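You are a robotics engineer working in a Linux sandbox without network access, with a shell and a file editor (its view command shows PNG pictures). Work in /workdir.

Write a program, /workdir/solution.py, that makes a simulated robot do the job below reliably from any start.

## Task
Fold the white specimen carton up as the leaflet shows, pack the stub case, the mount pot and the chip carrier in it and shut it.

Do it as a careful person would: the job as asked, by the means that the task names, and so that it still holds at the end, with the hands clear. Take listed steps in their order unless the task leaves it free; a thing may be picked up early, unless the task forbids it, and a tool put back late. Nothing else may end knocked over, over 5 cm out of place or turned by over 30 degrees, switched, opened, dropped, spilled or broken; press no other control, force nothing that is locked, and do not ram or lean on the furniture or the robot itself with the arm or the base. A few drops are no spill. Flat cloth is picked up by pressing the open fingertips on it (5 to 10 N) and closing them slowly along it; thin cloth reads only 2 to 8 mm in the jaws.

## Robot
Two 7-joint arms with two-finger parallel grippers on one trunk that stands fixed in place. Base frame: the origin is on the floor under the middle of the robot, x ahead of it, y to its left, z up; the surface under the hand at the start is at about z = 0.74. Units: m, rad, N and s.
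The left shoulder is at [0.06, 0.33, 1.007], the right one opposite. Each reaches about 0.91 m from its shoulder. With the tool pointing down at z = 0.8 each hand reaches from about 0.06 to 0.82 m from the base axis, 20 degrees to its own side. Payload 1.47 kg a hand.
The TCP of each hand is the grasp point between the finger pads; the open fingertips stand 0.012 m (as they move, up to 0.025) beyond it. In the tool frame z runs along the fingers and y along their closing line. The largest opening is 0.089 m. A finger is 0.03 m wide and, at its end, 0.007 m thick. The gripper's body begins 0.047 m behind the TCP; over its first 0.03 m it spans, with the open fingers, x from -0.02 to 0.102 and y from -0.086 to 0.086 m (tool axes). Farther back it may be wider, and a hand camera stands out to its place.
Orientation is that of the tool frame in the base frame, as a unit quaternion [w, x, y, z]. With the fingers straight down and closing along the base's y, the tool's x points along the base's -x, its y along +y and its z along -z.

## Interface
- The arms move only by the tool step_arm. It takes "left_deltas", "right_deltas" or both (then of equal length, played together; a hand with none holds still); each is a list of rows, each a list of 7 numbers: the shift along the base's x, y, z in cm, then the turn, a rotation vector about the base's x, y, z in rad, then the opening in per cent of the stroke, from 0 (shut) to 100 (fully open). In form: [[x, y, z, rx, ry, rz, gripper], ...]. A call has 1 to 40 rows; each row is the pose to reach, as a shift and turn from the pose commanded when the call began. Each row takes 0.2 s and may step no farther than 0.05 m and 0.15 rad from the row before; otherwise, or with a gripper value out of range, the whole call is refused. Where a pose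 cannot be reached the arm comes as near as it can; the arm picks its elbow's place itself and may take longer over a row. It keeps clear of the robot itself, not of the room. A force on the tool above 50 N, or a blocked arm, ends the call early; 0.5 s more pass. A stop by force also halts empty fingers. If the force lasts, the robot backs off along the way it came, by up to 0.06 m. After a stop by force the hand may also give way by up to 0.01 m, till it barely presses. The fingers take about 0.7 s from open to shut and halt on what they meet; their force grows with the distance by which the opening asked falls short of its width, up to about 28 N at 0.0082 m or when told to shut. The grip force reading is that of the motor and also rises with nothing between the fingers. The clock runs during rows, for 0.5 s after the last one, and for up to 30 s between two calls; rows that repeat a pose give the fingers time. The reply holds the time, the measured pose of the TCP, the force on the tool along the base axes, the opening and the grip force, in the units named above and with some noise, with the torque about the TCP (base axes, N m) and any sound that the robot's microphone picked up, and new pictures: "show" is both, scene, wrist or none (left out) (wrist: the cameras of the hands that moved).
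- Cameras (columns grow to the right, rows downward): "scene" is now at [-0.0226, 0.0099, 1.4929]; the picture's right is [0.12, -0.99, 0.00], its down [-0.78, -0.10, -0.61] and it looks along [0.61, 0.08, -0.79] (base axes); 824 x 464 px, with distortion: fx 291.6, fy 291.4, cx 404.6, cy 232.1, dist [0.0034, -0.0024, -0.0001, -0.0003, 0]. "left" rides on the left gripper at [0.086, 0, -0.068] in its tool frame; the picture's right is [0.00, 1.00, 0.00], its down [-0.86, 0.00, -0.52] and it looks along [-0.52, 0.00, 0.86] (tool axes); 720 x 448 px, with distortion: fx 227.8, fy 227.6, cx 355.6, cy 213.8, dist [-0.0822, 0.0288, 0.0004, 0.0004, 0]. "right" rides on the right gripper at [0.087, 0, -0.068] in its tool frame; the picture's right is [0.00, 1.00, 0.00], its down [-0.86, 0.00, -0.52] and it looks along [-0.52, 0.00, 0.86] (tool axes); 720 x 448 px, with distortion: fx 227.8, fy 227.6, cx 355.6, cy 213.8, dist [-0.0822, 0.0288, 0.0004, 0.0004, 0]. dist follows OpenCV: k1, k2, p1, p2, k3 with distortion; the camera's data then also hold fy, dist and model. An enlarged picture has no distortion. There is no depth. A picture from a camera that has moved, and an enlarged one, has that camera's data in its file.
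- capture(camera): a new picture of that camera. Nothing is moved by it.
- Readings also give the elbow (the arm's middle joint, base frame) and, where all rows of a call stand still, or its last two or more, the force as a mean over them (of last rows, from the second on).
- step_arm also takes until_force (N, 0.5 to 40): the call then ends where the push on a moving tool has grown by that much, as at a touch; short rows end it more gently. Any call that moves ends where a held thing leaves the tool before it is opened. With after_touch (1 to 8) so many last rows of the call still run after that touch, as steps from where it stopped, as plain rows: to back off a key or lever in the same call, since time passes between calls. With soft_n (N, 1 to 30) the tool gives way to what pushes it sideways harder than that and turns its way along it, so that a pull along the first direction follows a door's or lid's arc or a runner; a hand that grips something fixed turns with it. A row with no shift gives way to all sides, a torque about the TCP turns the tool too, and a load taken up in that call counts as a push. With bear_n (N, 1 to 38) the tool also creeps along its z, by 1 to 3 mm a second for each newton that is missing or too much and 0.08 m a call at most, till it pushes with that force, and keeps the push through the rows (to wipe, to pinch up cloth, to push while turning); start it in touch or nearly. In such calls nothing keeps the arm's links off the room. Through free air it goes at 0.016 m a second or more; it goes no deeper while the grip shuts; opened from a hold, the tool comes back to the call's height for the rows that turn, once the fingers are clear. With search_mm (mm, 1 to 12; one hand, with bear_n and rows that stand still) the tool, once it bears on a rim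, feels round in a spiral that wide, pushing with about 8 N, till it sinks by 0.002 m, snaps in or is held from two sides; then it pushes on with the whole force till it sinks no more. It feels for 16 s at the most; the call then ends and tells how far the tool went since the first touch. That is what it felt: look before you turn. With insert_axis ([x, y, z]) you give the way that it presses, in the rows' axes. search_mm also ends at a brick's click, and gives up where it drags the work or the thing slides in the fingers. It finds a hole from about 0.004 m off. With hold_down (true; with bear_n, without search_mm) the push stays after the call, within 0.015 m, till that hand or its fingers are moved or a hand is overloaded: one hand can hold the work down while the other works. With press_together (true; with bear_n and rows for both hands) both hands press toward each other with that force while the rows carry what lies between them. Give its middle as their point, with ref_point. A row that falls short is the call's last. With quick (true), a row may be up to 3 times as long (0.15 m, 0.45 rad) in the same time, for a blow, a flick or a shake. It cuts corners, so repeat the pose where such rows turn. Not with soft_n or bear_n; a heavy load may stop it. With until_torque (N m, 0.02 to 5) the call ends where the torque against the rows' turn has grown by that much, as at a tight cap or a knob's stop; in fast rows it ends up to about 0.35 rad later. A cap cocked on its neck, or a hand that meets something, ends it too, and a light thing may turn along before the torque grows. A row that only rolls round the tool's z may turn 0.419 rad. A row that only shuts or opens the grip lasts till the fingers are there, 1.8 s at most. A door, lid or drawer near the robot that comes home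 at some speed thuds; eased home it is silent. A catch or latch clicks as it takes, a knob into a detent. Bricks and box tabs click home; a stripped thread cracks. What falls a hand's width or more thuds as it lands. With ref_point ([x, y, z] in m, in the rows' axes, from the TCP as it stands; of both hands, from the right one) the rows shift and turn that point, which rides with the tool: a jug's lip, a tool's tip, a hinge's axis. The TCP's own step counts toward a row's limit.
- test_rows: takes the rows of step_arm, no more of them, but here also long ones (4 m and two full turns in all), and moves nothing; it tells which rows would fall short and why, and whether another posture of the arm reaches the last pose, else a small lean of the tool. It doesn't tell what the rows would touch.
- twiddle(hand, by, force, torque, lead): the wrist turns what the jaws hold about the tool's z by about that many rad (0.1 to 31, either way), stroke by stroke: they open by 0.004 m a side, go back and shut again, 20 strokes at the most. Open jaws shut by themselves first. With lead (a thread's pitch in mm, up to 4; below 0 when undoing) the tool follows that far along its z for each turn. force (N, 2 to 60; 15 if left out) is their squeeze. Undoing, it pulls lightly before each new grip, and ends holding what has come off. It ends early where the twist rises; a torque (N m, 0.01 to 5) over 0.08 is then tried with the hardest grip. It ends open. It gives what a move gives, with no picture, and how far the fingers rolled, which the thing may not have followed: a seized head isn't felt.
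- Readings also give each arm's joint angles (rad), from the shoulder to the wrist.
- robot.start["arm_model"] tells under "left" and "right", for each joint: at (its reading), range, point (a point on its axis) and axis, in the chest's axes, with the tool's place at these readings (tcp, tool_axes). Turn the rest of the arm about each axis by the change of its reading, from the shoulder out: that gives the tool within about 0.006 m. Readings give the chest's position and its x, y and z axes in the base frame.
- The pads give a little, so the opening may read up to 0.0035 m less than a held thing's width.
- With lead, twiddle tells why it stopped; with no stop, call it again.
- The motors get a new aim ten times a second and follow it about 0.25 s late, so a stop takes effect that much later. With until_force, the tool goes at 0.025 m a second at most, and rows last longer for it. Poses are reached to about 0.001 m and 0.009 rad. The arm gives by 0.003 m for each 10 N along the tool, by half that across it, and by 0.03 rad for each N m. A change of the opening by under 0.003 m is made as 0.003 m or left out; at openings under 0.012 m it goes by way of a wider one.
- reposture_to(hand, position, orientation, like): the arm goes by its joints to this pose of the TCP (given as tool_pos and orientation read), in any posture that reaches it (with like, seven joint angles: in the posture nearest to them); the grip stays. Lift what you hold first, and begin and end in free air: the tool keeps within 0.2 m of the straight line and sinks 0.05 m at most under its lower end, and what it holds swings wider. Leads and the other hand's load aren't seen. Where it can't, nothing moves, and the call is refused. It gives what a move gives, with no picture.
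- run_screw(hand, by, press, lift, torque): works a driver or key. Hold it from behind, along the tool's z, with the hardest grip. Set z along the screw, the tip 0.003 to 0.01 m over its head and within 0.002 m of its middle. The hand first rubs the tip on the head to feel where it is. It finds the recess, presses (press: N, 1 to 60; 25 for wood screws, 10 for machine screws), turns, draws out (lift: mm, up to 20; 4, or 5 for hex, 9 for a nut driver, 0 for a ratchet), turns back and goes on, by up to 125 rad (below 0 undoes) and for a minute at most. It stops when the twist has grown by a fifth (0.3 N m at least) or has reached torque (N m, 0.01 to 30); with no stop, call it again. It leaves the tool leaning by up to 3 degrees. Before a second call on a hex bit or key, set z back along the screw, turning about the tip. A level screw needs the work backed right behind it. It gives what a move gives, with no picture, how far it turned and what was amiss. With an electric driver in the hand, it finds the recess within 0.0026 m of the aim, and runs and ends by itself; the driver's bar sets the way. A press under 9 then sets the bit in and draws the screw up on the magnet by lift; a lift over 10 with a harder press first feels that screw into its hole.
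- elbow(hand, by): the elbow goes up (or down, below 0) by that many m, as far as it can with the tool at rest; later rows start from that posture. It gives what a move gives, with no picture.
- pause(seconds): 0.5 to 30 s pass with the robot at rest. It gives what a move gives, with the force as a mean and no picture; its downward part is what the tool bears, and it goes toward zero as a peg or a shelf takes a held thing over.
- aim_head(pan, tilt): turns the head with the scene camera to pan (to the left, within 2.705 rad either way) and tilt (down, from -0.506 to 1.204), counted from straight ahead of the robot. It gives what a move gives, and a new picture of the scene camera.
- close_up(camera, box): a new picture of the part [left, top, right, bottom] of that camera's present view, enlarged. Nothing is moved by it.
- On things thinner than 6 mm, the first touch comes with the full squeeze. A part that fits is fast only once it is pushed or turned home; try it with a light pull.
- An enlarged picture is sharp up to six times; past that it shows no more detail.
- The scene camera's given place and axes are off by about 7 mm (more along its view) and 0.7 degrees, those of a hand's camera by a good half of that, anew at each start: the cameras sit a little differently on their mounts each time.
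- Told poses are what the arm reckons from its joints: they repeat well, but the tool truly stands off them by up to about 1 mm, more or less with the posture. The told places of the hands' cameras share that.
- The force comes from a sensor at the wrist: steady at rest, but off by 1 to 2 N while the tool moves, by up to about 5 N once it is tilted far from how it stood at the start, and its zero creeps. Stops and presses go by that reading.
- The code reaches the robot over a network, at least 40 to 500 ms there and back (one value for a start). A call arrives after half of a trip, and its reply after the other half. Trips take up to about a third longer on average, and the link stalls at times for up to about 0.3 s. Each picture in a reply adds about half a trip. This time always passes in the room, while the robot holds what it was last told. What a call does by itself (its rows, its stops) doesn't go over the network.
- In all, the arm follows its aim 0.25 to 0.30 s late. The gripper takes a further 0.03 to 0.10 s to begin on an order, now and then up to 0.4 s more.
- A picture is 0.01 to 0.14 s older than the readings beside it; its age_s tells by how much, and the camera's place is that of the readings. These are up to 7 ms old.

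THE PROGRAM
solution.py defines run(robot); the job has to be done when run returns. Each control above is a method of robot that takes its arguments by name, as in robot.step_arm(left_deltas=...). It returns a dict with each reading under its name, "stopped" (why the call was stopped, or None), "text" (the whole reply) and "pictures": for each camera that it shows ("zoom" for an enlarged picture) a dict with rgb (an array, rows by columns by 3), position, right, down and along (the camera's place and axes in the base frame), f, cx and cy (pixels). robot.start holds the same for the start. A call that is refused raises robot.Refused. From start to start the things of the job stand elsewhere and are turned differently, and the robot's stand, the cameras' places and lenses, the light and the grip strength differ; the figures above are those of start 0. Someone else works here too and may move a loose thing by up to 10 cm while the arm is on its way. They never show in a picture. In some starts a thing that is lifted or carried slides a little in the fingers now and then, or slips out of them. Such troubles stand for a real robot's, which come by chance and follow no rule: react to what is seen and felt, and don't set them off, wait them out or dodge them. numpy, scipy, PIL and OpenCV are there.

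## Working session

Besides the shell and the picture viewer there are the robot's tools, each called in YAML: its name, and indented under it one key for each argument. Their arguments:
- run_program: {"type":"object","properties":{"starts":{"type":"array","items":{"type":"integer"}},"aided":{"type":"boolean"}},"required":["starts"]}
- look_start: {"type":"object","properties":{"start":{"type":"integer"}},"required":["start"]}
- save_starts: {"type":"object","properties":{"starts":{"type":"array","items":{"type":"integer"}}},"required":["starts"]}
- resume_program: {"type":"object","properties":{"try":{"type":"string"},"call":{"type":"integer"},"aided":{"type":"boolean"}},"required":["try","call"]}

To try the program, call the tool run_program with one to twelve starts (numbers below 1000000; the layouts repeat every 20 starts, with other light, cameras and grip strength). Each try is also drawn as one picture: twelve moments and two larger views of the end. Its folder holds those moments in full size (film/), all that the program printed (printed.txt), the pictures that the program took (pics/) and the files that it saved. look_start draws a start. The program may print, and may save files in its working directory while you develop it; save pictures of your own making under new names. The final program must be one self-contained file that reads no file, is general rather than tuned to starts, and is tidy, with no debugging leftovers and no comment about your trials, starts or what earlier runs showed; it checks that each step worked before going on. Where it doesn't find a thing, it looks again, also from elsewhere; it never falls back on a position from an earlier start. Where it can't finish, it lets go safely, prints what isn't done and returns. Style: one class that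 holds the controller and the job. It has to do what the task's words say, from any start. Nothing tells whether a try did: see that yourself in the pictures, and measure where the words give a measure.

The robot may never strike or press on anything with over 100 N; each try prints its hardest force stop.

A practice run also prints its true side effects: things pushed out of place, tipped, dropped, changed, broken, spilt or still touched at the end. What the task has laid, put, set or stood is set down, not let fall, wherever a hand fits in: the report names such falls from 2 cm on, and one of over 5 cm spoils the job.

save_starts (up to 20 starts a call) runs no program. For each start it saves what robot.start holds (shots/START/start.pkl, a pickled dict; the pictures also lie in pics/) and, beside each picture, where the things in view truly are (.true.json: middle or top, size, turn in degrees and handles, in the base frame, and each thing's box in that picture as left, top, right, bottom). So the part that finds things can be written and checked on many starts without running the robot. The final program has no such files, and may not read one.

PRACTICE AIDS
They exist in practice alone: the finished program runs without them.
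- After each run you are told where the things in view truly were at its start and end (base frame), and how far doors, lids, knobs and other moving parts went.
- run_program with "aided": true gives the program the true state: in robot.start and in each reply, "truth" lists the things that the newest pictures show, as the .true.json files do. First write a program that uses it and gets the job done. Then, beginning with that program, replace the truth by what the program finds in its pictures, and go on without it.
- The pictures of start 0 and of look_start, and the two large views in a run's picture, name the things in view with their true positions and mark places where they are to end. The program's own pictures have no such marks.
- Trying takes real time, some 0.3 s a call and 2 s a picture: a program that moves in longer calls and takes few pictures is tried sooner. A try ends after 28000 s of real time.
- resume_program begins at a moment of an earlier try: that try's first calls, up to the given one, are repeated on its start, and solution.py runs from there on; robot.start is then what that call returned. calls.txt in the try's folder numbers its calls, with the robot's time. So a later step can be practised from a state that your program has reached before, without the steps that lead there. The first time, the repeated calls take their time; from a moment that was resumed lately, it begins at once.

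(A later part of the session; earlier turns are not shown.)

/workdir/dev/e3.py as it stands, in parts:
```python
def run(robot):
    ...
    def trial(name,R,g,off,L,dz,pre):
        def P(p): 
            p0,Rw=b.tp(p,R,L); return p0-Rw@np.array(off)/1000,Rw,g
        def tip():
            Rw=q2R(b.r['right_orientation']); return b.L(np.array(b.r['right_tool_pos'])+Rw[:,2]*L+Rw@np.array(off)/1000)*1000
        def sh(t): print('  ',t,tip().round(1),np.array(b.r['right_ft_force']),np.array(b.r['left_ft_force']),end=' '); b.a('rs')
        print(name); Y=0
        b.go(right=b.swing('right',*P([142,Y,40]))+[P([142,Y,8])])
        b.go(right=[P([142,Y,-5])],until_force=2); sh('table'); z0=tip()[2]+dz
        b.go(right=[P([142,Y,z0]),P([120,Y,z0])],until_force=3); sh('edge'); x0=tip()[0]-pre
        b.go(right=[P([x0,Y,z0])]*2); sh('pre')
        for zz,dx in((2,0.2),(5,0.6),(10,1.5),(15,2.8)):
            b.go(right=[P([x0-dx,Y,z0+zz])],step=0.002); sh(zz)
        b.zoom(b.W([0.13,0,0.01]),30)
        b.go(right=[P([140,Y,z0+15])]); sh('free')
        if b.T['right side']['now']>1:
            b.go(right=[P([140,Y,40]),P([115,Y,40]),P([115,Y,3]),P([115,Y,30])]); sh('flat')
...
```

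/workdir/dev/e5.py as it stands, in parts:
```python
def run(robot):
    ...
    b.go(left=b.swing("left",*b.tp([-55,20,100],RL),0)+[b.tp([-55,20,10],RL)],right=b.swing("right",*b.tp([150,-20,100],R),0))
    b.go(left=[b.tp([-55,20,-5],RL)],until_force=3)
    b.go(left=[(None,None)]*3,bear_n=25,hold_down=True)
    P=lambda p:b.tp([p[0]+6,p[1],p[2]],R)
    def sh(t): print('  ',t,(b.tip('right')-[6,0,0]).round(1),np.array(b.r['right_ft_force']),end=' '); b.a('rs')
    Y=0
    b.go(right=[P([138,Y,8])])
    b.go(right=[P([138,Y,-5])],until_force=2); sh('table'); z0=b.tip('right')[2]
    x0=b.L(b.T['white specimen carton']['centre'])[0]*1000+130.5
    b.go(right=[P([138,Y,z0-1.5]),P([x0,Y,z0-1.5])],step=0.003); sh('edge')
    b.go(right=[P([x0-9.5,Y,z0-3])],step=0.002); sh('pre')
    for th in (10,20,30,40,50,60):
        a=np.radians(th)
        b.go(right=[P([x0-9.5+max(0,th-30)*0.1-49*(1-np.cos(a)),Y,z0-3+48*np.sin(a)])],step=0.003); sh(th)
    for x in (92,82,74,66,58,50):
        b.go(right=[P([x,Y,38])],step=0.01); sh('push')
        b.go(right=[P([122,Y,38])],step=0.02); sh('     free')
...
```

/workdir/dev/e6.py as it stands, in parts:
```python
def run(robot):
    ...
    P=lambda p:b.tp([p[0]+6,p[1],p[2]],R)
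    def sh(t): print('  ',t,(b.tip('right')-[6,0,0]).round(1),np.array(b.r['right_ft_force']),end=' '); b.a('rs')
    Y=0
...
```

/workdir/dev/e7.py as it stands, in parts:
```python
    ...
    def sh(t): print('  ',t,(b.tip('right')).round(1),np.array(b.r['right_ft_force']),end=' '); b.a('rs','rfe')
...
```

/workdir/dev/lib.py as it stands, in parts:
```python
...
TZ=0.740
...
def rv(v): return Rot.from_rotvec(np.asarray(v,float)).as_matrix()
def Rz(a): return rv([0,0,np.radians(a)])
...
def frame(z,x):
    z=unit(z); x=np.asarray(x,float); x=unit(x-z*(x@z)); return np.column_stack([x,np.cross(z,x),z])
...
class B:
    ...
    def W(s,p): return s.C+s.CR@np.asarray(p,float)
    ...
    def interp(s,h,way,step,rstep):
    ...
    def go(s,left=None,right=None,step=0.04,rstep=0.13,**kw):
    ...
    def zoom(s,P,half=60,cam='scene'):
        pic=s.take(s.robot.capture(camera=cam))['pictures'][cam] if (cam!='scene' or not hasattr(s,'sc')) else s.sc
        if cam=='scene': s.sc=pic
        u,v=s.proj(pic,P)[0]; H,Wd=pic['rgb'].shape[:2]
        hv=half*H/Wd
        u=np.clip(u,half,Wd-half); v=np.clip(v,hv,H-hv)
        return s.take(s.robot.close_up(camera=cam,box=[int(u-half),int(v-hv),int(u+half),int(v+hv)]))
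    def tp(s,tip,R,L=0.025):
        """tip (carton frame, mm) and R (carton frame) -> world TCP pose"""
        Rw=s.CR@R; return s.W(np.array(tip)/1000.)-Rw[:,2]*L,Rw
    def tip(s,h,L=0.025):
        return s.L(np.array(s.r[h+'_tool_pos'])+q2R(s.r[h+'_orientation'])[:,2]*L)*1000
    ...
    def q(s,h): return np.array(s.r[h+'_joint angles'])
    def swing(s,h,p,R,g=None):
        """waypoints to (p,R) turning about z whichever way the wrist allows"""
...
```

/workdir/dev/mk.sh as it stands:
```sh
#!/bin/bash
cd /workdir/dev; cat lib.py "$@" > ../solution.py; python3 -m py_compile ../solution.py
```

View /tmp/m.png

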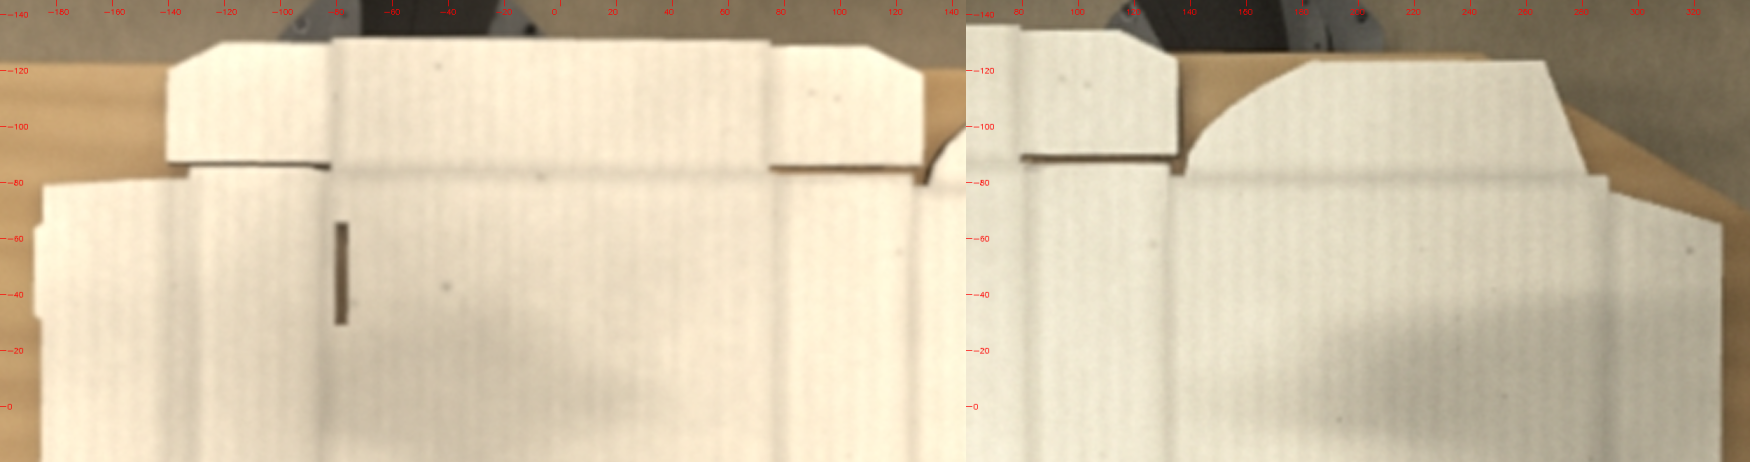

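```bash
cd /workdir/dev
cat > prim.py <<'EOF'
def tool(cam,lean=(0,0)):
    return rv(np.radians([-lean[1],lean[0],0]))@frame([0,0,-1],[cam[0],cam[1],0])
PX,MX,PY,MY=(1,0),(-1,0),(0,1),(0,-1)
def v3(a,z=0): return np.array([a[0],a[1],z],float)
class J(B):
    def setc(s):
        c=s.T['white specimen carton']; yaw=np.radians(c['yaw'])
        K={'front wall':(0,-81.7),'back wall':(0,81.7),'left side':(-81.5,0),'right side':(81.5,0)}
        A=[(0,0)];Q=[c['centre'][:2]]
        fresh={t['name'].replace('white specimen carton ','') for t in s.r.get('truth') or []}
        for n,k in K.items():
            if n in fresh: A.append(k);Q.append(s.T[n]['pivot'][:2])
        A=np.array(A)/1000;Q=np.array(Q)
        if len(A)>2:
            a=A-A.mean(0);q=Q-Q.mean(0); y2=np.arctan2((a[:,0]*q[:,1]-a[:,1]*q[:,0]).sum(),(a*q).sum())
            yaw=np.clip(y2,yaw-0.0087,yaw+0.0087)
        s.CR=Rz(np.degrees(yaw)); s.C=v3(Q.mean(0)-s.CR[:2,:2]@A.mean(0),TZ)
    def F(s,h): return s.CR.T@np.array(s.r[h+'_ft_force'])
    def mv(s,h,way,**kw): return s.go(**{h:way},**kw)
    def up(s,h,z=110):
        p=s.p[h].copy(); p[2]=max(p[2],TZ+z/1000+0.025); return (p,None,None)
    def over(s,h,xy,R,g,z=110):
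        """rise, then travel to above xy"""
        u=s.up(h,z); p0=s.p[h]; s.p[h]=u[0]
        w=s.swing(h,*s.tp(v3(xy,z),R),g); s.p[h]=p0
        return [u]+w
    def hold(s,h,n=25,g=0):
        L=0.025 if g==0 else 0.013
        t=s.tip(h,L); R=s.CR.T@s.R[h]; ax=R[:,2]
        t=s.L(s.p[h]+s.R[h][:,2]*L)*1000
        s.mv(h,[s.tp(v3(t,9),R,L)]); s.mv(h,[s.tp(v3(t,-3),R,L)],until_force=3)
        s.mv(h,[(None,None)]*3,bear_n=n,hold_down=True); s.setc()
    def lift(s,h,H,u,r,R,top=50,N=13,name=''):
        """catch the edge of the flat flap hinged at H (outward u, length r) and raise it by friction"""
        H=v3(H);u=v3(u);up=np.array([0,0,1.])
        P=lambda a,z:s.tp(H+u*(a+6)+up*z,R)
        def now():
            t=s.tip(h)-H; f=s.F(h)-f0; return np.array([t@u-6,t[2]]),np.array([f@u,f[2]])
        s.mv(h,[P(r+3,7)]); f0=s.F(h)
        s.mv(h,[P(r+3,-2)],until_force=2); z0=now()[0][1]
        c=np.array([r-7,min(z0-2.5,-2) if z0>-1 else z0-0.5])
        s.mv(h,[P(r+3,max(z0-1.5,-2)),P(r,max(z0-1.5,-2)),P(*c)],step=0.0025)
        p,f=now(); print('  lift',name,'z0 %.1f'%z0,p.round(1),f.round(1),end=' ')
        re=p[0]; zb=p[1]; k=np.clip(f[0]/max(1,re-c[0]),1.0,3); th=0
        c[0]-=(N-f[0])/k
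        s.mv(h,[P(*c)],step=0.002); p,f=now()
        for t1 in np.linspace(0,top,5)[1:]:
            arc=lambda t:np.array([re*np.cos(np.radians(t)),zb+re*np.sin(np.radians(t))])
            e=np.array([np.cos(np.radians(th)),np.sin(np.radians(th))])
            off=c-p-e*np.clip((N-f@e)/k*0.8,-2,3)
            o2=off+(0 if th<20 else 1)*np.array([0.4,-1.0])
            ts=np.linspace(th,t1,5)[1:]
            way=[arc(t)+off+(o2-off)*(i+1)/4 for i,t in enumerate(ts)]; c=way[-1]
            s.mv(h,[P(*w) for w in way],step=0.004); p,f=now()
            th=np.degrees(np.arctan2(p[1]-zb,p[0])); e=np.array([np.cos(np.radians(th)),np.sin(np.radians(th))])
            print('th%.0f r%.1f N%.1f'%(th,np.hypot(p[0],p[1]-zb),f@e),end='; ')
            if f@e<3: break
        s.mv(h,[P(*(p+e*2)),P(p[0]+10,p[1]+2),P(r+14,p[1]+2)],step=0.01); s.a(name)
    def bend(s,h,H,u,r,R,a0,a1,name='',back=True):
        """get behind the raised flap and push it over to a1 degrees"""
        H=v3(H);u=v3(u);up=np.array([0,0,1.])
        P=lambda a,z:s.tp(H+u*a+up*z,R)
        def at(t):
            a=np.radians(t); rho=np.interp(t,[90,135],[r-20,r-9])
            z=max(2,r*np.sin(a)-19) if t<=90 else 1.5+rho*np.sin(a)-1.5*np.cos(a)
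            rr=np.linspace(0,r,200); x=rr*np.cos(a)+1.5*np.sin(a); hh=1.5+rr*np.sin(a)-1.5*np.cos(a)-z
            if t>135: return rho*np.cos(a)+6,z
            return np.max(np.where(hh>=0,x+np.interp(hh,[0,8.9,9,42,50,58],[6,6,13,13,19,33]),-99)),z
        x,z=at(a0)
        s.mv(h,[P(r+17,25),P(r+17,2.5)]+[P(*at(t)) for t in np.r_[np.arange(a0,a1,6),a1,a1]],step=0.01)
        s.sh(h,'  bend'); s.a(name)
        x,z=at(a1)
        if back: s.mv(h,[P(*at(t)) for t in np.arange(a1,60,-12)]+[P(at(70)[0]+10,60)],step=0.02); print('   rest',end=''); s.a(name)
    def ear(s,h,sx,sy,cam,end=178,sig=72):
        def E(e):
            a=np.radians(e); d=np.array([-np.sin(a),np.cos(a)]); n=np.array([np.cos(a),np.sin(a)])
            lean=np.interp(e,[20,70],[30,0]); z=np.interp(e,[30,70,110,150],[10,26,26,16])
            r=np.interp(e,[40,90],[42,40])-(3 if sy>0 else 0)
            sup=max(abs(n[0])*6+abs(n[1])*15,abs(n[0])*13+abs(n[1])*8)+1.5
            p=np.array([82+(z+6)/np.tan(np.radians(sig)),78])+d*r+n*sup-[lean*0.17,0]
            return s.tp([p[0]*sx,p[1]*sy,z],tool(cam,(sx*lean,0)))
        p0=s.L(E(0)[0])*1000
        s.mv(h,s.over(h,(sx*128,sy*119),tool(cam,(sx*30,0)),0,90)+[s.tp([sx*128,sy*119,40],tool(cam,(sx*30,0))),s.tp([sx*108,sy*119,10],tool(cam,(sx*30,0)))])
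        nm=('l' if sx<0 else 'r'); en=nm+('fe' if sy<0 else 'be')
        s.mv(h,[E(e) for e in range(0,61,10)],step=0.01); s.sh(h,'  ear'); s.a(nm+'s',en)
        s.mv(h,[E(e) for e in np.r_[np.arange(70,end,10),end,end]],step=0.012); s.sh(h,'  ear'); s.a(nm+'s',en)
        s.mv(h,[E(e) for e in np.arange(end,80,-15)]+[s.tp([sx*45,sy*112,30],tool(cam)),s.tp([sx*45,sy*112,90],tool(cam))]); print('   rest',end='');s.a(nm+'s',en)
    def sides(s):
        for sx in(1,-1):
            nm='rs' if sx>0 else 'ls'
            s.go(left=s.over('left',(-sx*56,60),tool(MY),0)+[s.tp([-sx*56,5,60],tool(MY))],right=s.over('right',(sx*140,-70),tool(PY),0)+[s.tp([sx*140,-5,50],tool(PY))]) if sx>0 else (
            s.go(left=s.over('left',(0,130),tool(MY),0),right=s.over('right',(0,-130),tool(PY),0)),
            s.go(left=s.over('left',(-sx*56,100),tool(MY),0)+[s.tp([-sx*56,5,110],tool(MY))],right=s.over('right',(sx*140,-100),tool(PY),0)+[s.tp([sx*140,-5,50],tool(PY))]))
            s.hold('left')
            s.lift('right',(sx*81.5,-5),(sx,0),49,tool(PY),name=nm)
            s.bend('right',(sx*81.5,-5),(sx,0),49,tool(PY),18,140,name=nm)
    def ears(s):
        s.go(left=s.over('left',(0,170),tool(MX),100),right=s.over('right',(-60,-150),tool(PY),0))
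        s.hold('left',g=100)
        for sx in(-1,1): s.ear('right',sx,-1,PY)
        s.go(left=s.over('left',(0,170),tool(MY),0),right=s.over('right',(0,-130),tool(PX),100))
        s.hold('right',g=100)
        for sx in(1,-1): s.ear('left',sx,1,MY)
EOF
cat > e8.py <<'EOF'
def run(robot):
    b=J(robot); b.setc()
    b.sides(); b.ears()
    b.go(left=b.over('left',(0,250),tool(MY),0,150),right=b.over('right',(0,-200),tool(PX),0,150))
    b.zoom(b.W([0,0,0.02]),60); b.a()
EOF
./mk.sh prim.py e8.py
```

```text
(no output)
```

run_program:
  starts: [0]
  aided: true

```text
start 0: the program crashed; ended at 63 s after 30 calls; force stops 0; side effects: post box is still touched; picture: runs/017_start0/film.png
truly, at the start (base frame, m): white specimen carton middle [0.503, -0.01, 0.741], turned 0.0 degrees; stub case middle [0.767, 0.145, 0.75], turned -102.0 degrees; white specimen carton inside top [0.503, -0.008, 0.743], turned 0.0 degrees; mount pot middle [0.737, -0.027, 0.75], turned -111.0 degrees; chip carrier middle [0.727, -0.148, 0.749], turned 54.0 degrees; white specimen carton inner wall middle [0.503, -0.17, 0.741], turned to 0.0 degrees (shut 90.0, open 0.0); white specimen carton wall top middle [0.503, -0.143, 0.741], turned to 0.0 degrees (shut 90.0, open 0.0); white specimen carton front wall middle [0.503, -0.116, 0.741], turned to -0.0 degrees (shut 90.0, open 0.0); white specimen carton left front ear middle [0.398, -0.117, 0.741], turned to -0.0 degrees (shut 90.0, open 0.0); white specimen carton right front ear middle [0.609, -0.117, 0.741], turned to -0.0 degrees (shut 90.0, open 0.0); white specimen carton left side middle [0.397, -0.01, 0.741], turned to -0.0 degrees (shut 90.0, open 0.0); white specimen carton right side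 middle [0.609, -0.01, 0.741], turned to -0.0 degrees (shut 90.0, open 0.0); white specimen carton left lid wing middle [0.407, 0.199, 0.741], turned to 0.0 degrees (shut 90.0, open 0.0); white specimen carton lid middle [0.503, 0.196, 0.741], turned to 0.0 degrees (shut 90.0, open 0.0); white specimen carton left back ear middle [0.398, 0.095, 0.741], turned to 0.0 degrees (shut 90.0, open 0.0); white specimen carton lid flap middle [0.503, 0.292, 0.741], turned to -0.0 degrees (shut 90.0, open 0.0)
truly, at the end (base frame, m): white specimen carton middle [0.512, -0.016, 0.741], turned -1.0 degrees; stub case middle [0.767, 0.145, 0.75], turned -102.0 degrees; white specimen carton inside top [0.512, -0.014, 0.743], turned -1.0 degrees; mount pot middle [0.737, -0.027, 0.75], turned -111.0 degrees; chip carrier middle [0.727, -0.148, 0.749], turned 54.0 degrees; white specimen carton right side middle [0.605, -0.017, 0.763], turned to 62.8 degrees (shut 90.0, open 0.0); white specimen carton left side middle [0.408, -0.014, 0.749], turned to 18.9 degrees (shut 90.0, open 0.0); white specimen carton right back ear middle [0.607, 0.089, 0.763], turned to -1.4 degrees (shut 90.0, open 0.0); white specimen carton left front ear middle [0.407, -0.122, 0.749], turned to 0.0 degrees (shut 90.0, open 0.0); white specimen carton back wall middle [0.514, 0.09, 0.742], turned to 0.0 degrees (shut 90.0, open 0.0); white specimen carton left back ear middle [0.409, 0.091, 0.749], turned to 0.0 degrees (shut 90.0, open 0.0); white specimen carton right front ear middle [0.604, -0.124, 0.763], turned to -1.4 degrees (shut 90.0, open 0.0); white specimen carton front wall middle [0.511, -0.121, 0.742], turned to 0.0 degrees (shut 90.0, open 0.0); white specimen carton wall top middle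 [0.511, -0.149, 0.742], turned to -0.0 degrees (shut 90.0, open 0.0); white specimen carton inner wall middle [0.511, -0.176, 0.742], turned to -0.0 degrees (shut 90.0, open 0.0); white specimen carton right lid wing middle [0.61, 0.193, 0.742], turned to 0.0 degrees (shut 90.0, open 0.0)
truly, parts that move: white specimen carton inner wall turns from 90 (shut) to 0 (open) degrees: 0 at the start, 0 to 0 on the way, -0 at the end; white specimen carton wall top turns from 90 (shut) to 0 (open) degrees: 0 at the start, 0 to 0 on the way, -0 at the end; white specimen carton front wall turns from 90 (shut) to 0 (open) degrees: -0 at the start, -0 to -0 on the way, 0 at the end; white specimen carton left front ear turns from 90 (shut) to 0 (open) degrees: -0 at the start, -0 to -0 on the way, 0 at the end; white specimen carton right front ear turns from 90 (shut) to 0 (open) degrees: -0 at the start, -1.4 to -0 on the way, -1.4 at the end; white specimen carton left side turns from 90 (shut) to 0 (open) degrees: -0 at the start, -0 to 45.3 on the way, 18.9 at the end; white specimen carton right side turns from 90 (shut) to 0 (open) degrees: -0 at the start, -0 to 134.9 on the way, 62.8 at the end; white specimen carton left lid wing turns from 90 (shut) to 0 (open) degrees: 0 at the start, 0 to 0 on the way, 0 at the end
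  lift rs z0 0.4 [48.1  0.3] [10.9  1.9] th10 r47.1 N11.5; th26 r46.9 N10.1; th37 r47.0 N9.0; th51 r47.4 N8.8; | [-0. -2.  1.] 0.0 0 rs=21.5
  bend r t31.7 tip [59.8 -6.1 30.1] F [5.2 0.3 1.2] w 0.0 | [-0. -3.  1.] 0.0 0 rs=134.9
   rest| [-0. -3.  1.] 0.0 0 rs=62.8
  off left 0.0134 []
  off left 0.0136 []
  lift ls z0 -3.0 [46.4 -3.4] [6.9 4.5] th9 r43.4 N6.5; th26 r42.7 N6.4; th38 r43.4 N5.7; th51 r44.3 N6.8; | [ 5. -1.  1.] -1.0 0 ls=18.9
  off right 0.046 ['right hand out of reach, approached as far as the arm can: row 17 (row 17: the arm would meet the other arm; short by 0.007 m and 0.0 rad)']
Traceback (most recent call last):
  File "solution.py", line 240, in run
    b.sides(); b.ears()
    ~~~~~~~^^
  File "solution.py", line 230, in sides
    s.bend('right',(sx*81.5,-5),(sx,0),49,tool(PY),18,140,name=nm)
    ~~~~~~^^^^^^^^^^^^^^^^^^^^^^^^^^^^^^^^^^^^^^^^^^^^^^^^^^^^^^^^
  File "solution.py", line 204, in bend
    s.mv(h,[P(r+17,25),P(r+17,2.5)]+[P(*at(t)) for t in np.r_[np.arange(a0,a1,6),a1,a1]],step=0.01)
    ~~~~^^^^^^^^^^^^^^^^^^^^^^^^^^^^^^^^^^^^^^^^^^^^^^^^^^^^^^^^^^^^^^^^^^^^^^^^^^^^^^^^^^^^^^^^^^^
  File "solution.py", line 153, in mv
    def mv(s,h,way,**kw): return s.go(**{h:way},**kw)
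                                 ~~~~^^^^^^^^^^^^^^^^
  File "solution.py", line 87, in go
    if 'out of reach' in r['text']: raise RuntimeError('reach '+str(s.extra(r)))
                                    ^^^^^^^^^^^^^^^^^^^^^^^^^^^^^^^^^^^^^^^^^^^^
RuntimeError: reach ['right hand out of reach, approached as far as the arm can: row 17 (row 17: the arm would meet the other arm; short by 0.007 m and 0.0 rad)']
```

```bash
cd /workdir; ls; echo ------; cat dev/lib.py; echo ------; cat dev/prim.py; echo -----; cat dev/e8.py; cat dev/mk.sh
```

```text
__pycache__
dev
pics
runs
shots
solution.py
start0
------
import numpy as np, json, pickle
from scipy.spatial.transform import Rotation as Rot
np.set_printoptions(precision=4, suppress=True, linewidth=200)
TZ=0.740
def unit(v):
    v=np.asarray(v,float); return v/np.linalg.norm(v)
def q2R(q): return Rot.from_quat([q[1],q[2],q[3],q[0]]).as_matrix()
def rv(v): return Rot.from_rotvec(np.asarray(v,float)).as_matrix()
def Rz(a): return rv([0,0,np.radians(a)])
def Rx(a): return rv([np.radians(a),0,0])
def Ry(a): return rv([0,np.radians(a),0])
DOWN=np.diag([-1.,1,-1])
def frame(z,x):
    z=unit(z); x=np.asarray(x,float); x=unit(x-z*(x@z)); return np.column_stack([x,np.cross(z,x),z])
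class Kin:
    def __init__(s,m,chest):
        s.at=np.array(m['at']); s.rng=np.array(m['range']); s.pt=np.array(m['point'])+chest
        s.ax=np.array([unit(a) for a in m['axis']]); s.tcp=np.array(m['tcp'])+chest
        s.R0=Rot.from_matrix(np.array(m['tool_axes']).T).as_matrix()
        s.K=[np.array([[0,-a[2],a[1]],[a[2],0,-a[0]],[-a[1],a[0],0]]) for a in s.ax]; s.K2=[k@k for k in s.K]
    def fk(s,q):
        R=np.eye(3); t=np.zeros(3); P=np.zeros((7,3)); A=np.zeros((7,3)); d=q-s.at
        for i in range(7):
            P[i]=R@s.pt[i]+t; A[i]=R@s.ax[i]
            Ri=np.eye(3)+np.sin(d[i])*s.K[i]+(1-np.cos(d[i]))*s.K2[i]
            t=R@(s.pt[i]-Ri@s.pt[i])+t; R=R@Ri
        p=R@s.tcp+t
        return p,R@s.R0,np.vstack([np.cross(A,p-P).T,A.T]),P
    def ik(s,p,R,q,n=30,ref=None):
        q=np.array(q,float); lo,hi=s.rng.T
        for k in range(n):
            p0,R0,J,P=s.fk(q)
            e=np.r_[p-p0,0.3*Rot.from_matrix(R@R0.T).as_rotvec()]; J=J*np.array([1,1,1,.3,.3,.3])[:,None]
            err=np.linalg.norm(e)
            if err<2e-4 and k>1: break
            Jp=J.T@np.linalg.inv(J@J.T+1e-4*np.eye(6))
            g=np.clip(lo+0.4-q,0,None)-np.clip(q-hi+0.4,0,None)
            if ref is not None: g=g+0.3*(ref-q)
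            dq=Jp@e+(np.eye(7)-Jp@J)@g*0.3
            q=np.clip(q+dq*min(1,0.3/(np.abs(dq).max()+1e-9)),lo+0.03,hi-0.03)
        return q,err
    def margin(s,q): return np.minimum(q-s.rng[:,0],s.rng[:,1]-q)
class B:
    def __init__(s,robot):
        s.robot=robot; s.r=robot.start; s.T={}
        s.p={};s.R={};s.g={}
        for h in('left','right'):
            s.sync(h); s.g[h]=min(100,s.r[h+'_grip_width']/0.089*100)
        s.take(s.r)
        s.kin={h:Kin(s.r['arm_model'][h],np.array(s.r['chest position'])) for h in('left','right')}
    def take(s,r):
        if 'left_tool_pos' in r: s.r=r
        for t in r.get('truth') or []: s.T[t['name'].replace('white specimen carton ','')]=t
        return r
    def sync(s,h):
        s.p[h]=np.array(s.r[h+'_tool_pos']); s.R[h]=q2R(s.r[h+'_orientation'])
    def setc(s):
        c=s.T['white specimen carton']; s.C=np.array([c['centre'][0],c['centre'][1],TZ]); s.CR=Rz(c['yaw'])
    def W(s,p): return s.C+s.CR@np.asarray(p,float)
    def L(s,p): return s.CR.T@(np.asarray(p,float)-s.C)
    def interp(s,h,way,step,rstep):
        out=[];p,R,g=s.p[h],s.R[h],s.g[h]
        for w in way:
            p1=p if w[0] is None else np.asarray(w[0],float); R1=R if w[1] is None else w[1]; g1=g if len(w)<3 or w[2] is None else w[2]
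            d=Rot.from_matrix(R1@R.T).as_rotvec()
            n=max(1,int(np.ceil(max(np.linalg.norm(p1-p)/step,np.linalg.norm(d)/rstep)-1e-9)))
            for i in range(1,n+1): out.append((p+(p1-p)*i/n,rv(d*i/n)@R,g+(g1-g)*i/n))
            p,R,g=p1,R1,g1
        return out
    def go(s,left=None,right=None,step=0.04,rstep=0.13,**kw):
        P={h:s.interp(h,w,step,rstep) for h,w in(('left',left),('right',right)) if w}
        n=max(len(v) for v in P.values())
        for v in P.values(): v+= [v[-1]]*(n-len(v))
        for i in range(0,n,40):
            a={}
            for h,v in P.items():
                a[h+'_deltas']=[[*map(float,(p-s.p[h])*100),*map(float,Rot.from_matrix(R@s.R[h].T).as_rotvec()),float(np.clip(g,0,100))] for p,R,g in v[i:i+40]]
            r=s.take(s.robot.step_arm(**a,**kw))
            for h,v in P.items(): s.p[h],s.R[h],s.g[h]=v[i:i+40][-1]
            if r['stopped'] or 'bear_n' in kw or 'soft_n' in kw:
                for h in P: s.sync(h)
                if r['stopped']: print('  stopped:',r['stopped'][:75]) if 'changed by as much' not in r['stopped'] else 0; break
            else:
                for h in P:
                    e=np.linalg.norm(np.array(r[h+'_tool_pos'])-s.p[h])
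                    if e>0.009: print('  off',h,round(e,4),s.extra(r))
                if 'out of reach' in r['text']: raise RuntimeError('reach '+str(s.extra(r)))
        return r
    def st(s,h,tag=''):
        r=s.r; print(tag,h,'t%.1f'%r['time'],'p',np.round(s.L(r[h+'_tool_pos'])*1000,1),'F',np.round(s.CR.T@np.array(r[h+'_ft_force']),1),'w',r[h+'_grip_width'],r[h+'_finger_force'])
    def ang(s,tag=''):
        c=s.T['white specimen carton']
        print(tag,'|',c['centre'],c['yaw'],c.get('tilt'),' '.join('%s=%g'%(''.join(w[0] for w in n.split()) if ' ' in n else n,t['now']) for n,t in s.T.items() if 'now' in t))
    def proj(s,pic,P):
        d=np.atleast_2d(P)-np.array(pic['position']); z=d@np.array(pic['along'])
        return np.column_stack([d@np.array(pic['right'])/z*pic['f']+pic['cx'],d@np.array(pic['down'])/z*pic['f']+pic['cy']])
    def zoom(s,P,half=60,cam='scene'):
        pic=s.take(s.robot.capture(camera=cam))['pictures'][cam] if (cam!='scene' or not hasattr(s,'sc')) else s.sc
        if cam=='scene': s.sc=pic
        u,v=s.proj(pic,P)[0]; H,Wd=pic['rgb'].shape[:2]
        hv=half*H/Wd
        u=np.clip(u,half,Wd-half); v=np.clip(v,hv,H-hv)
        return s.take(s.robot.close_up(camera=cam,box=[int(u-half),int(v-hv),int(u+half),int(v+hv)]))
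    def tp(s,tip,R,L=0.025):
        """tip (carton frame, mm) and R (carton frame) -> world TCP pose"""
        Rw=s.CR@R; return s.W(np.array(tip)/1000.)-Rw[:,2]*L,Rw
    def tip(s,h,L=0.025):
        return s.L(np.array(s.r[h+'_tool_pos'])+q2R(s.r[h+'_orientation'])[:,2]*L)*1000
    def sh(s,h,tag=''):
        r=s.r; print(tag,h[0],'t%.1f'%r['time'],'tip',np.round(s.tip(h),1),'F',np.round(s.CR.T@np.array(r[h+'_ft_force']),1),'w',r[h+'_grip_width'],end=' ')
    def a(s,*names):
        c=s.T['white specimen carton']
        A={(''.join(w[0] for w in n.split()) if ' ' in n else n):t['now'] for n,t in s.T.items() if 'now' in t}
        print('|',np.round(s.L(c['centre'])*1000),c['yaw'],c.get('tilt'),' '.join('%s=%g'%(n,A[n]) for n in (names or A) if n in A))
    def extra(s,r):
        return [l for l in r['text'].split('\n') if ':' not in l[:22] and 'joints allow' not in l and 'still pressing' not in l or 'sound' in l or 'hear' in l]
    def q(s,h): return np.array(s.r[h+'_joint angles'])
    def swing(s,h,p,R,g=None):
        """waypoints to (p,R) turning about z whichever way the wrist allows"""
        p0,R0=s.p[h],s.R[h]; best=None
        def split(R):
            z=R[:,2]; ax=np.cross([0,0,-1],z); n=np.linalg.norm(ax)
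            tilt=ax/n*np.arctan2(n,-z[2]) if n>1e-9 else np.zeros(3)
            x=rv(-tilt)@R[:,0]; return tilt,np.arctan2(x[1],x[0])
        t0,a0=split(R0); t1,a1=split(R); d=(a1-a0+np.pi)%(2*np.pi)-np.pi
        for dd in (d,d-np.sign(d)*2*np.pi):
            n=int(max(2,np.ceil(max(abs(dd)/0.125,np.linalg.norm(t1-t0)/0.1,np.linalg.norm(p-p0)/0.04,np.hypot(dd,np.linalg.norm(t1-t0))/0.125))))
            way=[];q=s.q(h);bad=0
            for u in np.arange(1,n+1)/n:
                a=a0+dd*u; Ru=rv(t0+(t1-t0)*u)@frame([0,0,-1],[np.cos(a),np.sin(a),0])
                way.append((p0+(p-p0)*u,Ru,g)); q,e=s.kin[h].ik(way[-1][0],Ru,q,6); bad=max(bad,e)
            sc=100*max(0,bad-0.002)+max(0,0.5-s.kin[h].margin(q)[6])*10+abs(dd)*0.1
            if best is None or sc<best[0]: best=(sc,way)
        return best[1]
------
def tool(cam,lean=(0,0)):
    return rv(np.radians([-lean[1],lean[0],0]))@frame([0,0,-1],[cam[0],cam[1],0])
PX,MX,PY,MY=(1,0),(-1,0),(0,1),(0,-1)
def v3(a,z=0): return np.array([a[0],a[1],z],float)
class J(B):
    def setc(s):
        c=s.T['white specimen carton']; yaw=np.radians(c['yaw'])
        K={'front wall':(0,-81.7),'back wall':(0,81.7),'left side':(-81.5,0),'right side':(81.5,0)}
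        A=[(0,0)];Q=[c['centre'][:2]]
        fresh={t['name'].replace('white specimen carton ','') for t in s.r.get('truth') or []}
        for n,k in K.items():
            if n in fresh: A.append(k);Q.append(s.T[n]['pivot'][:2])
        A=np.array(A)/1000;Q=np.array(Q)
        if len(A)>2:
            a=A-A.mean(0);q=Q-Q.mean(0); y2=np.arctan2((a[:,0]*q[:,1]-a[:,1]*q[:,0]).sum(),(a*q).sum())
            yaw=np.clip(y2,yaw-0.0087,yaw+0.0087)
        s.CR=Rz(np.degrees(yaw)); s.C=v3(Q.mean(0)-s.CR[:2,:2]@A.mean(0),TZ)
    def F(s,h): return s.CR.T@np.array(s.r[h+'_ft_force'])
    def mv(s,h,way,**kw): return s.go(**{h:way},**kw)
    def up(s,h,z=110):
        p=s.p[h].copy(); p[2]=max(p[2],TZ+z/1000+0.025); return (p,None,None)
    def over(s,h,xy,R,g,z=110):
        """rise, then travel to above xy"""
        u=s.up(h,z); p0=s.p[h]; s.p[h]=u[0]
        w=s.swing(h,*s.tp(v3(xy,z),R),g); s.p[h]=p0
        return [u]+w
    def hold(s,h,n=25,g=0):
        L=0.025 if g==0 else 0.013
        t=s.tip(h,L); R=s.CR.T@s.R[h]; ax=R[:,2]
        t=s.L(s.p[h]+s.R[h][:,2]*L)*1000
        s.mv(h,[s.tp(v3(t,9),R,L)]); s.mv(h,[s.tp(v3(t,-3),R,L)],until_force=3)
        s.mv(h,[(None,None)]*3,bear_n=n,hold_down=True); s.setc()
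    def lift(s,h,H,u,r,R,top=50,N=13,name=''):
        """catch the edge of the flat flap hinged at H (outward u, length r) and raise it by friction"""
        H=v3(H);u=v3(u);up=np.array([0,0,1.])
        P=lambda a,z:s.tp(H+u*(a+6)+up*z,R)
        def now():
            t=s.tip(h)-H; f=s.F(h)-f0; return np.array([t@u-6,t[2]]),np.array([f@u,f[2]])
        s.mv(h,[P(r+3,7)]); f0=s.F(h)
        s.mv(h,[P(r+3,-2)],until_force=2); z0=now()[0][1]
        c=np.array([r-7,min(z0-2.5,-2) if z0>-1 else z0-0.5])
        s.mv(h,[P(r+3,max(z0-1.5,-2)),P(r,max(z0-1.5,-2)),P(*c)],step=0.0025)
        p,f=now(); print('  lift',name,'z0 %.1f'%z0,p.round(1),f.round(1),end=' ')
        re=p[0]; zb=p[1]; k=np.clip(f[0]/max(1,re-c[0]),1.0,3); th=0
        c[0]-=(N-f[0])/k
        s.mv(h,[P(*c)],step=0.002); p,f=now()
        for t1 in np.linspace(0,top,5)[1:]:
            arc=lambda t:np.array([re*np.cos(np.radians(t)),zb+re*np.sin(np.radians(t))])
            e=np.array([np.cos(np.radians(th)),np.sin(np.radians(th))])
            off=c-p-e*np.clip((N-f@e)/k*0.8,-2,3)
            o2=off+(0 if th<20 else 1)*np.array([0.4,-1.0])
            ts=np.linspace(th,t1,5)[1:]
            way=[arc(t)+off+(o2-off)*(i+1)/4 for i,t in enumerate(ts)]; c=way[-1]
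            s.mv(h,[P(*w) for w in way],step=0.004); p,f=now()
            th=np.degrees(np.arctan2(p[1]-zb,p[0])); e=np.array([np.cos(np.radians(th)),np.sin(np.radians(th))])
            print('th%.0f r%.1f N%.1f'%(th,np.hypot(p[0],p[1]-zb),f@e),end='; ')
            if f@e<3: break
        s.mv(h,[P(*(p+e*2)),P(p[0]+10,p[1]+2),P(r+14,p[1]+2)],step=0.01); s.a(name)
    def bend(s,h,H,u,r,R,a0,a1,name='',back=True):
        """get behind the raised flap and push it over to a1 degrees"""
        H=v3(H);u=v3(u);up=np.array([0,0,1.])
        P=lambda a,z:s.tp(H+u*a+up*z,R)
        def at(t):
            a=np.radians(t); rho=np.interp(t,[90,135],[r-20,r-9])
            z=max(2,r*np.sin(a)-19) if t<=90 else 1.5+rho*np.sin(a)-1.5*np.cos(a)
            rr=np.linspace(0,r,200); x=rr*np.cos(a)+1.5*np.sin(a); hh=1.5+rr*np.sin(a)-1.5*np.cos(a)-z
            if t>135: return rho*np.cos(a)+6,z
            return np.max(np.where(hh>=0,x+np.interp(hh,[0,8.9,9,42,50,58],[6,6,13,13,19,33]),-99)),z
        x,z=at(a0)
        s.mv(h,[P(r+17,25),P(r+17,2.5)]+[P(*at(t)) for t in np.r_[np.arange(a0,a1,6),a1,a1]],step=0.01)
        s.sh(h,'  bend'); s.a(name)
        x,z=at(a1)
        if back: s.mv(h,[P(*at(t)) for t in np.arange(a1,60,-12)]+[P(at(70)[0]+10,60)],step=0.02); print('   rest',end=''); s.a(name)
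    def ear(s,h,sx,sy,cam,end=178,sig=72):
        def E(e):
            a=np.radians(e); d=np.array([-np.sin(a),np.cos(a)]); n=np.array([np.cos(a),np.sin(a)])
            lean=np.interp(e,[20,70],[30,0]); z=np.interp(e,[30,70,110,150],[10,26,26,16])
            r=np.interp(e,[40,90],[42,40])-(3 if sy>0 else 0)
            sup=max(abs(n[0])*6+abs(n[1])*15,abs(n[0])*13+abs(n[1])*8)+1.5
            p=np.array([82+(z+6)/np.tan(np.radians(sig)),78])+d*r+n*sup-[lean*0.17,0]
            return s.tp([p[0]*sx,p[1]*sy,z],tool(cam,(sx*lean,0)))
        p0=s.L(E(0)[0])*1000
        s.mv(h,s.over(h,(sx*128,sy*119),tool(cam,(sx*30,0)),0,90)+[s.tp([sx*128,sy*119,40],tool(cam,(sx*30,0))),s.tp([sx*108,sy*119,10],tool(cam,(sx*30,0)))])
        nm=('l' if sx<0 else 'r'); en=nm+('fe' if sy<0 else 'be')
        s.mv(h,[E(e) for e in range(0,61,10)],step=0.01); s.sh(h,'  ear'); s.a(nm+'s',en)
        s.mv(h,[E(e) for e in np.r_[np.arange(70,end,10),end,end]],step=0.012); s.sh(h,'  ear'); s.a(nm+'s',en)
        s.mv(h,[E(e) for e in np.arange(end,80,-15)]+[s.tp([sx*45,sy*112,30],tool(cam)),s.tp([sx*45,sy*112,90],tool(cam))]); print('   rest',end='');s.a(nm+'s',en)
    def sides(s):
        for sx in(1,-1):
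            nm='rs' if sx>0 else 'ls'
            s.go(left=s.over('left',(-sx*56,60),tool(MY),0)+[s.tp([-sx*56,5,60],tool(MY))],right=s.over('right',(sx*140,-70),tool(PY),0)+[s.tp([sx*140,-5,50],tool(PY))]) if sx>0 else (
            s.go(left=s.over('left',(0,130),tool(MY),0),right=s.over('right',(0,-130),tool(PY),0)),
            s.go(left=s.over('left',(-sx*56,100),tool(MY),0)+[s.tp([-sx*56,5,110],tool(MY))],right=s.over('right',(sx*140,-100),tool(PY),0)+[s.tp([sx*140,-5,50],tool(PY))]))
            s.hold('left')
            s.lift('right',(sx*81.5,-5),(sx,0),49,tool(PY),name=nm)
            s.bend('right',(sx*81.5,-5),(sx,0),49,tool(PY),18,140,name=nm)
    def ears(s):
        s.go(left=s.over('left',(0,170),tool(MX),100),right=s.over('right',(-60,-150),tool(PY),0))
        s.hold('left',g=100)
        for sx in(-1,1): s.ear('right',sx,-1,PY)
        s.go(left=s.over('left',(0,170),tool(MY),0),right=s.over('right',(0,-130),tool(PX),100))
        s.hold('right',g=100)
        for sx in(1,-1): s.ear('left',sx,1,MY)
-----
def run(robot):
    b=J(robot); b.setc()
    b.sides(); b.ears()
    b.go(left=b.over('left',(0,250),tool(MY),0,150),right=b.over('right',(0,-200),tool(PX),0,150))
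    b.zoom(b.W([0,0,0.02]),60); b.a()
#!/bin/bash
cd /workdir/dev; cat lib.py "$@" > ../solution.py; python3 -m py_compile ../solution.py
```

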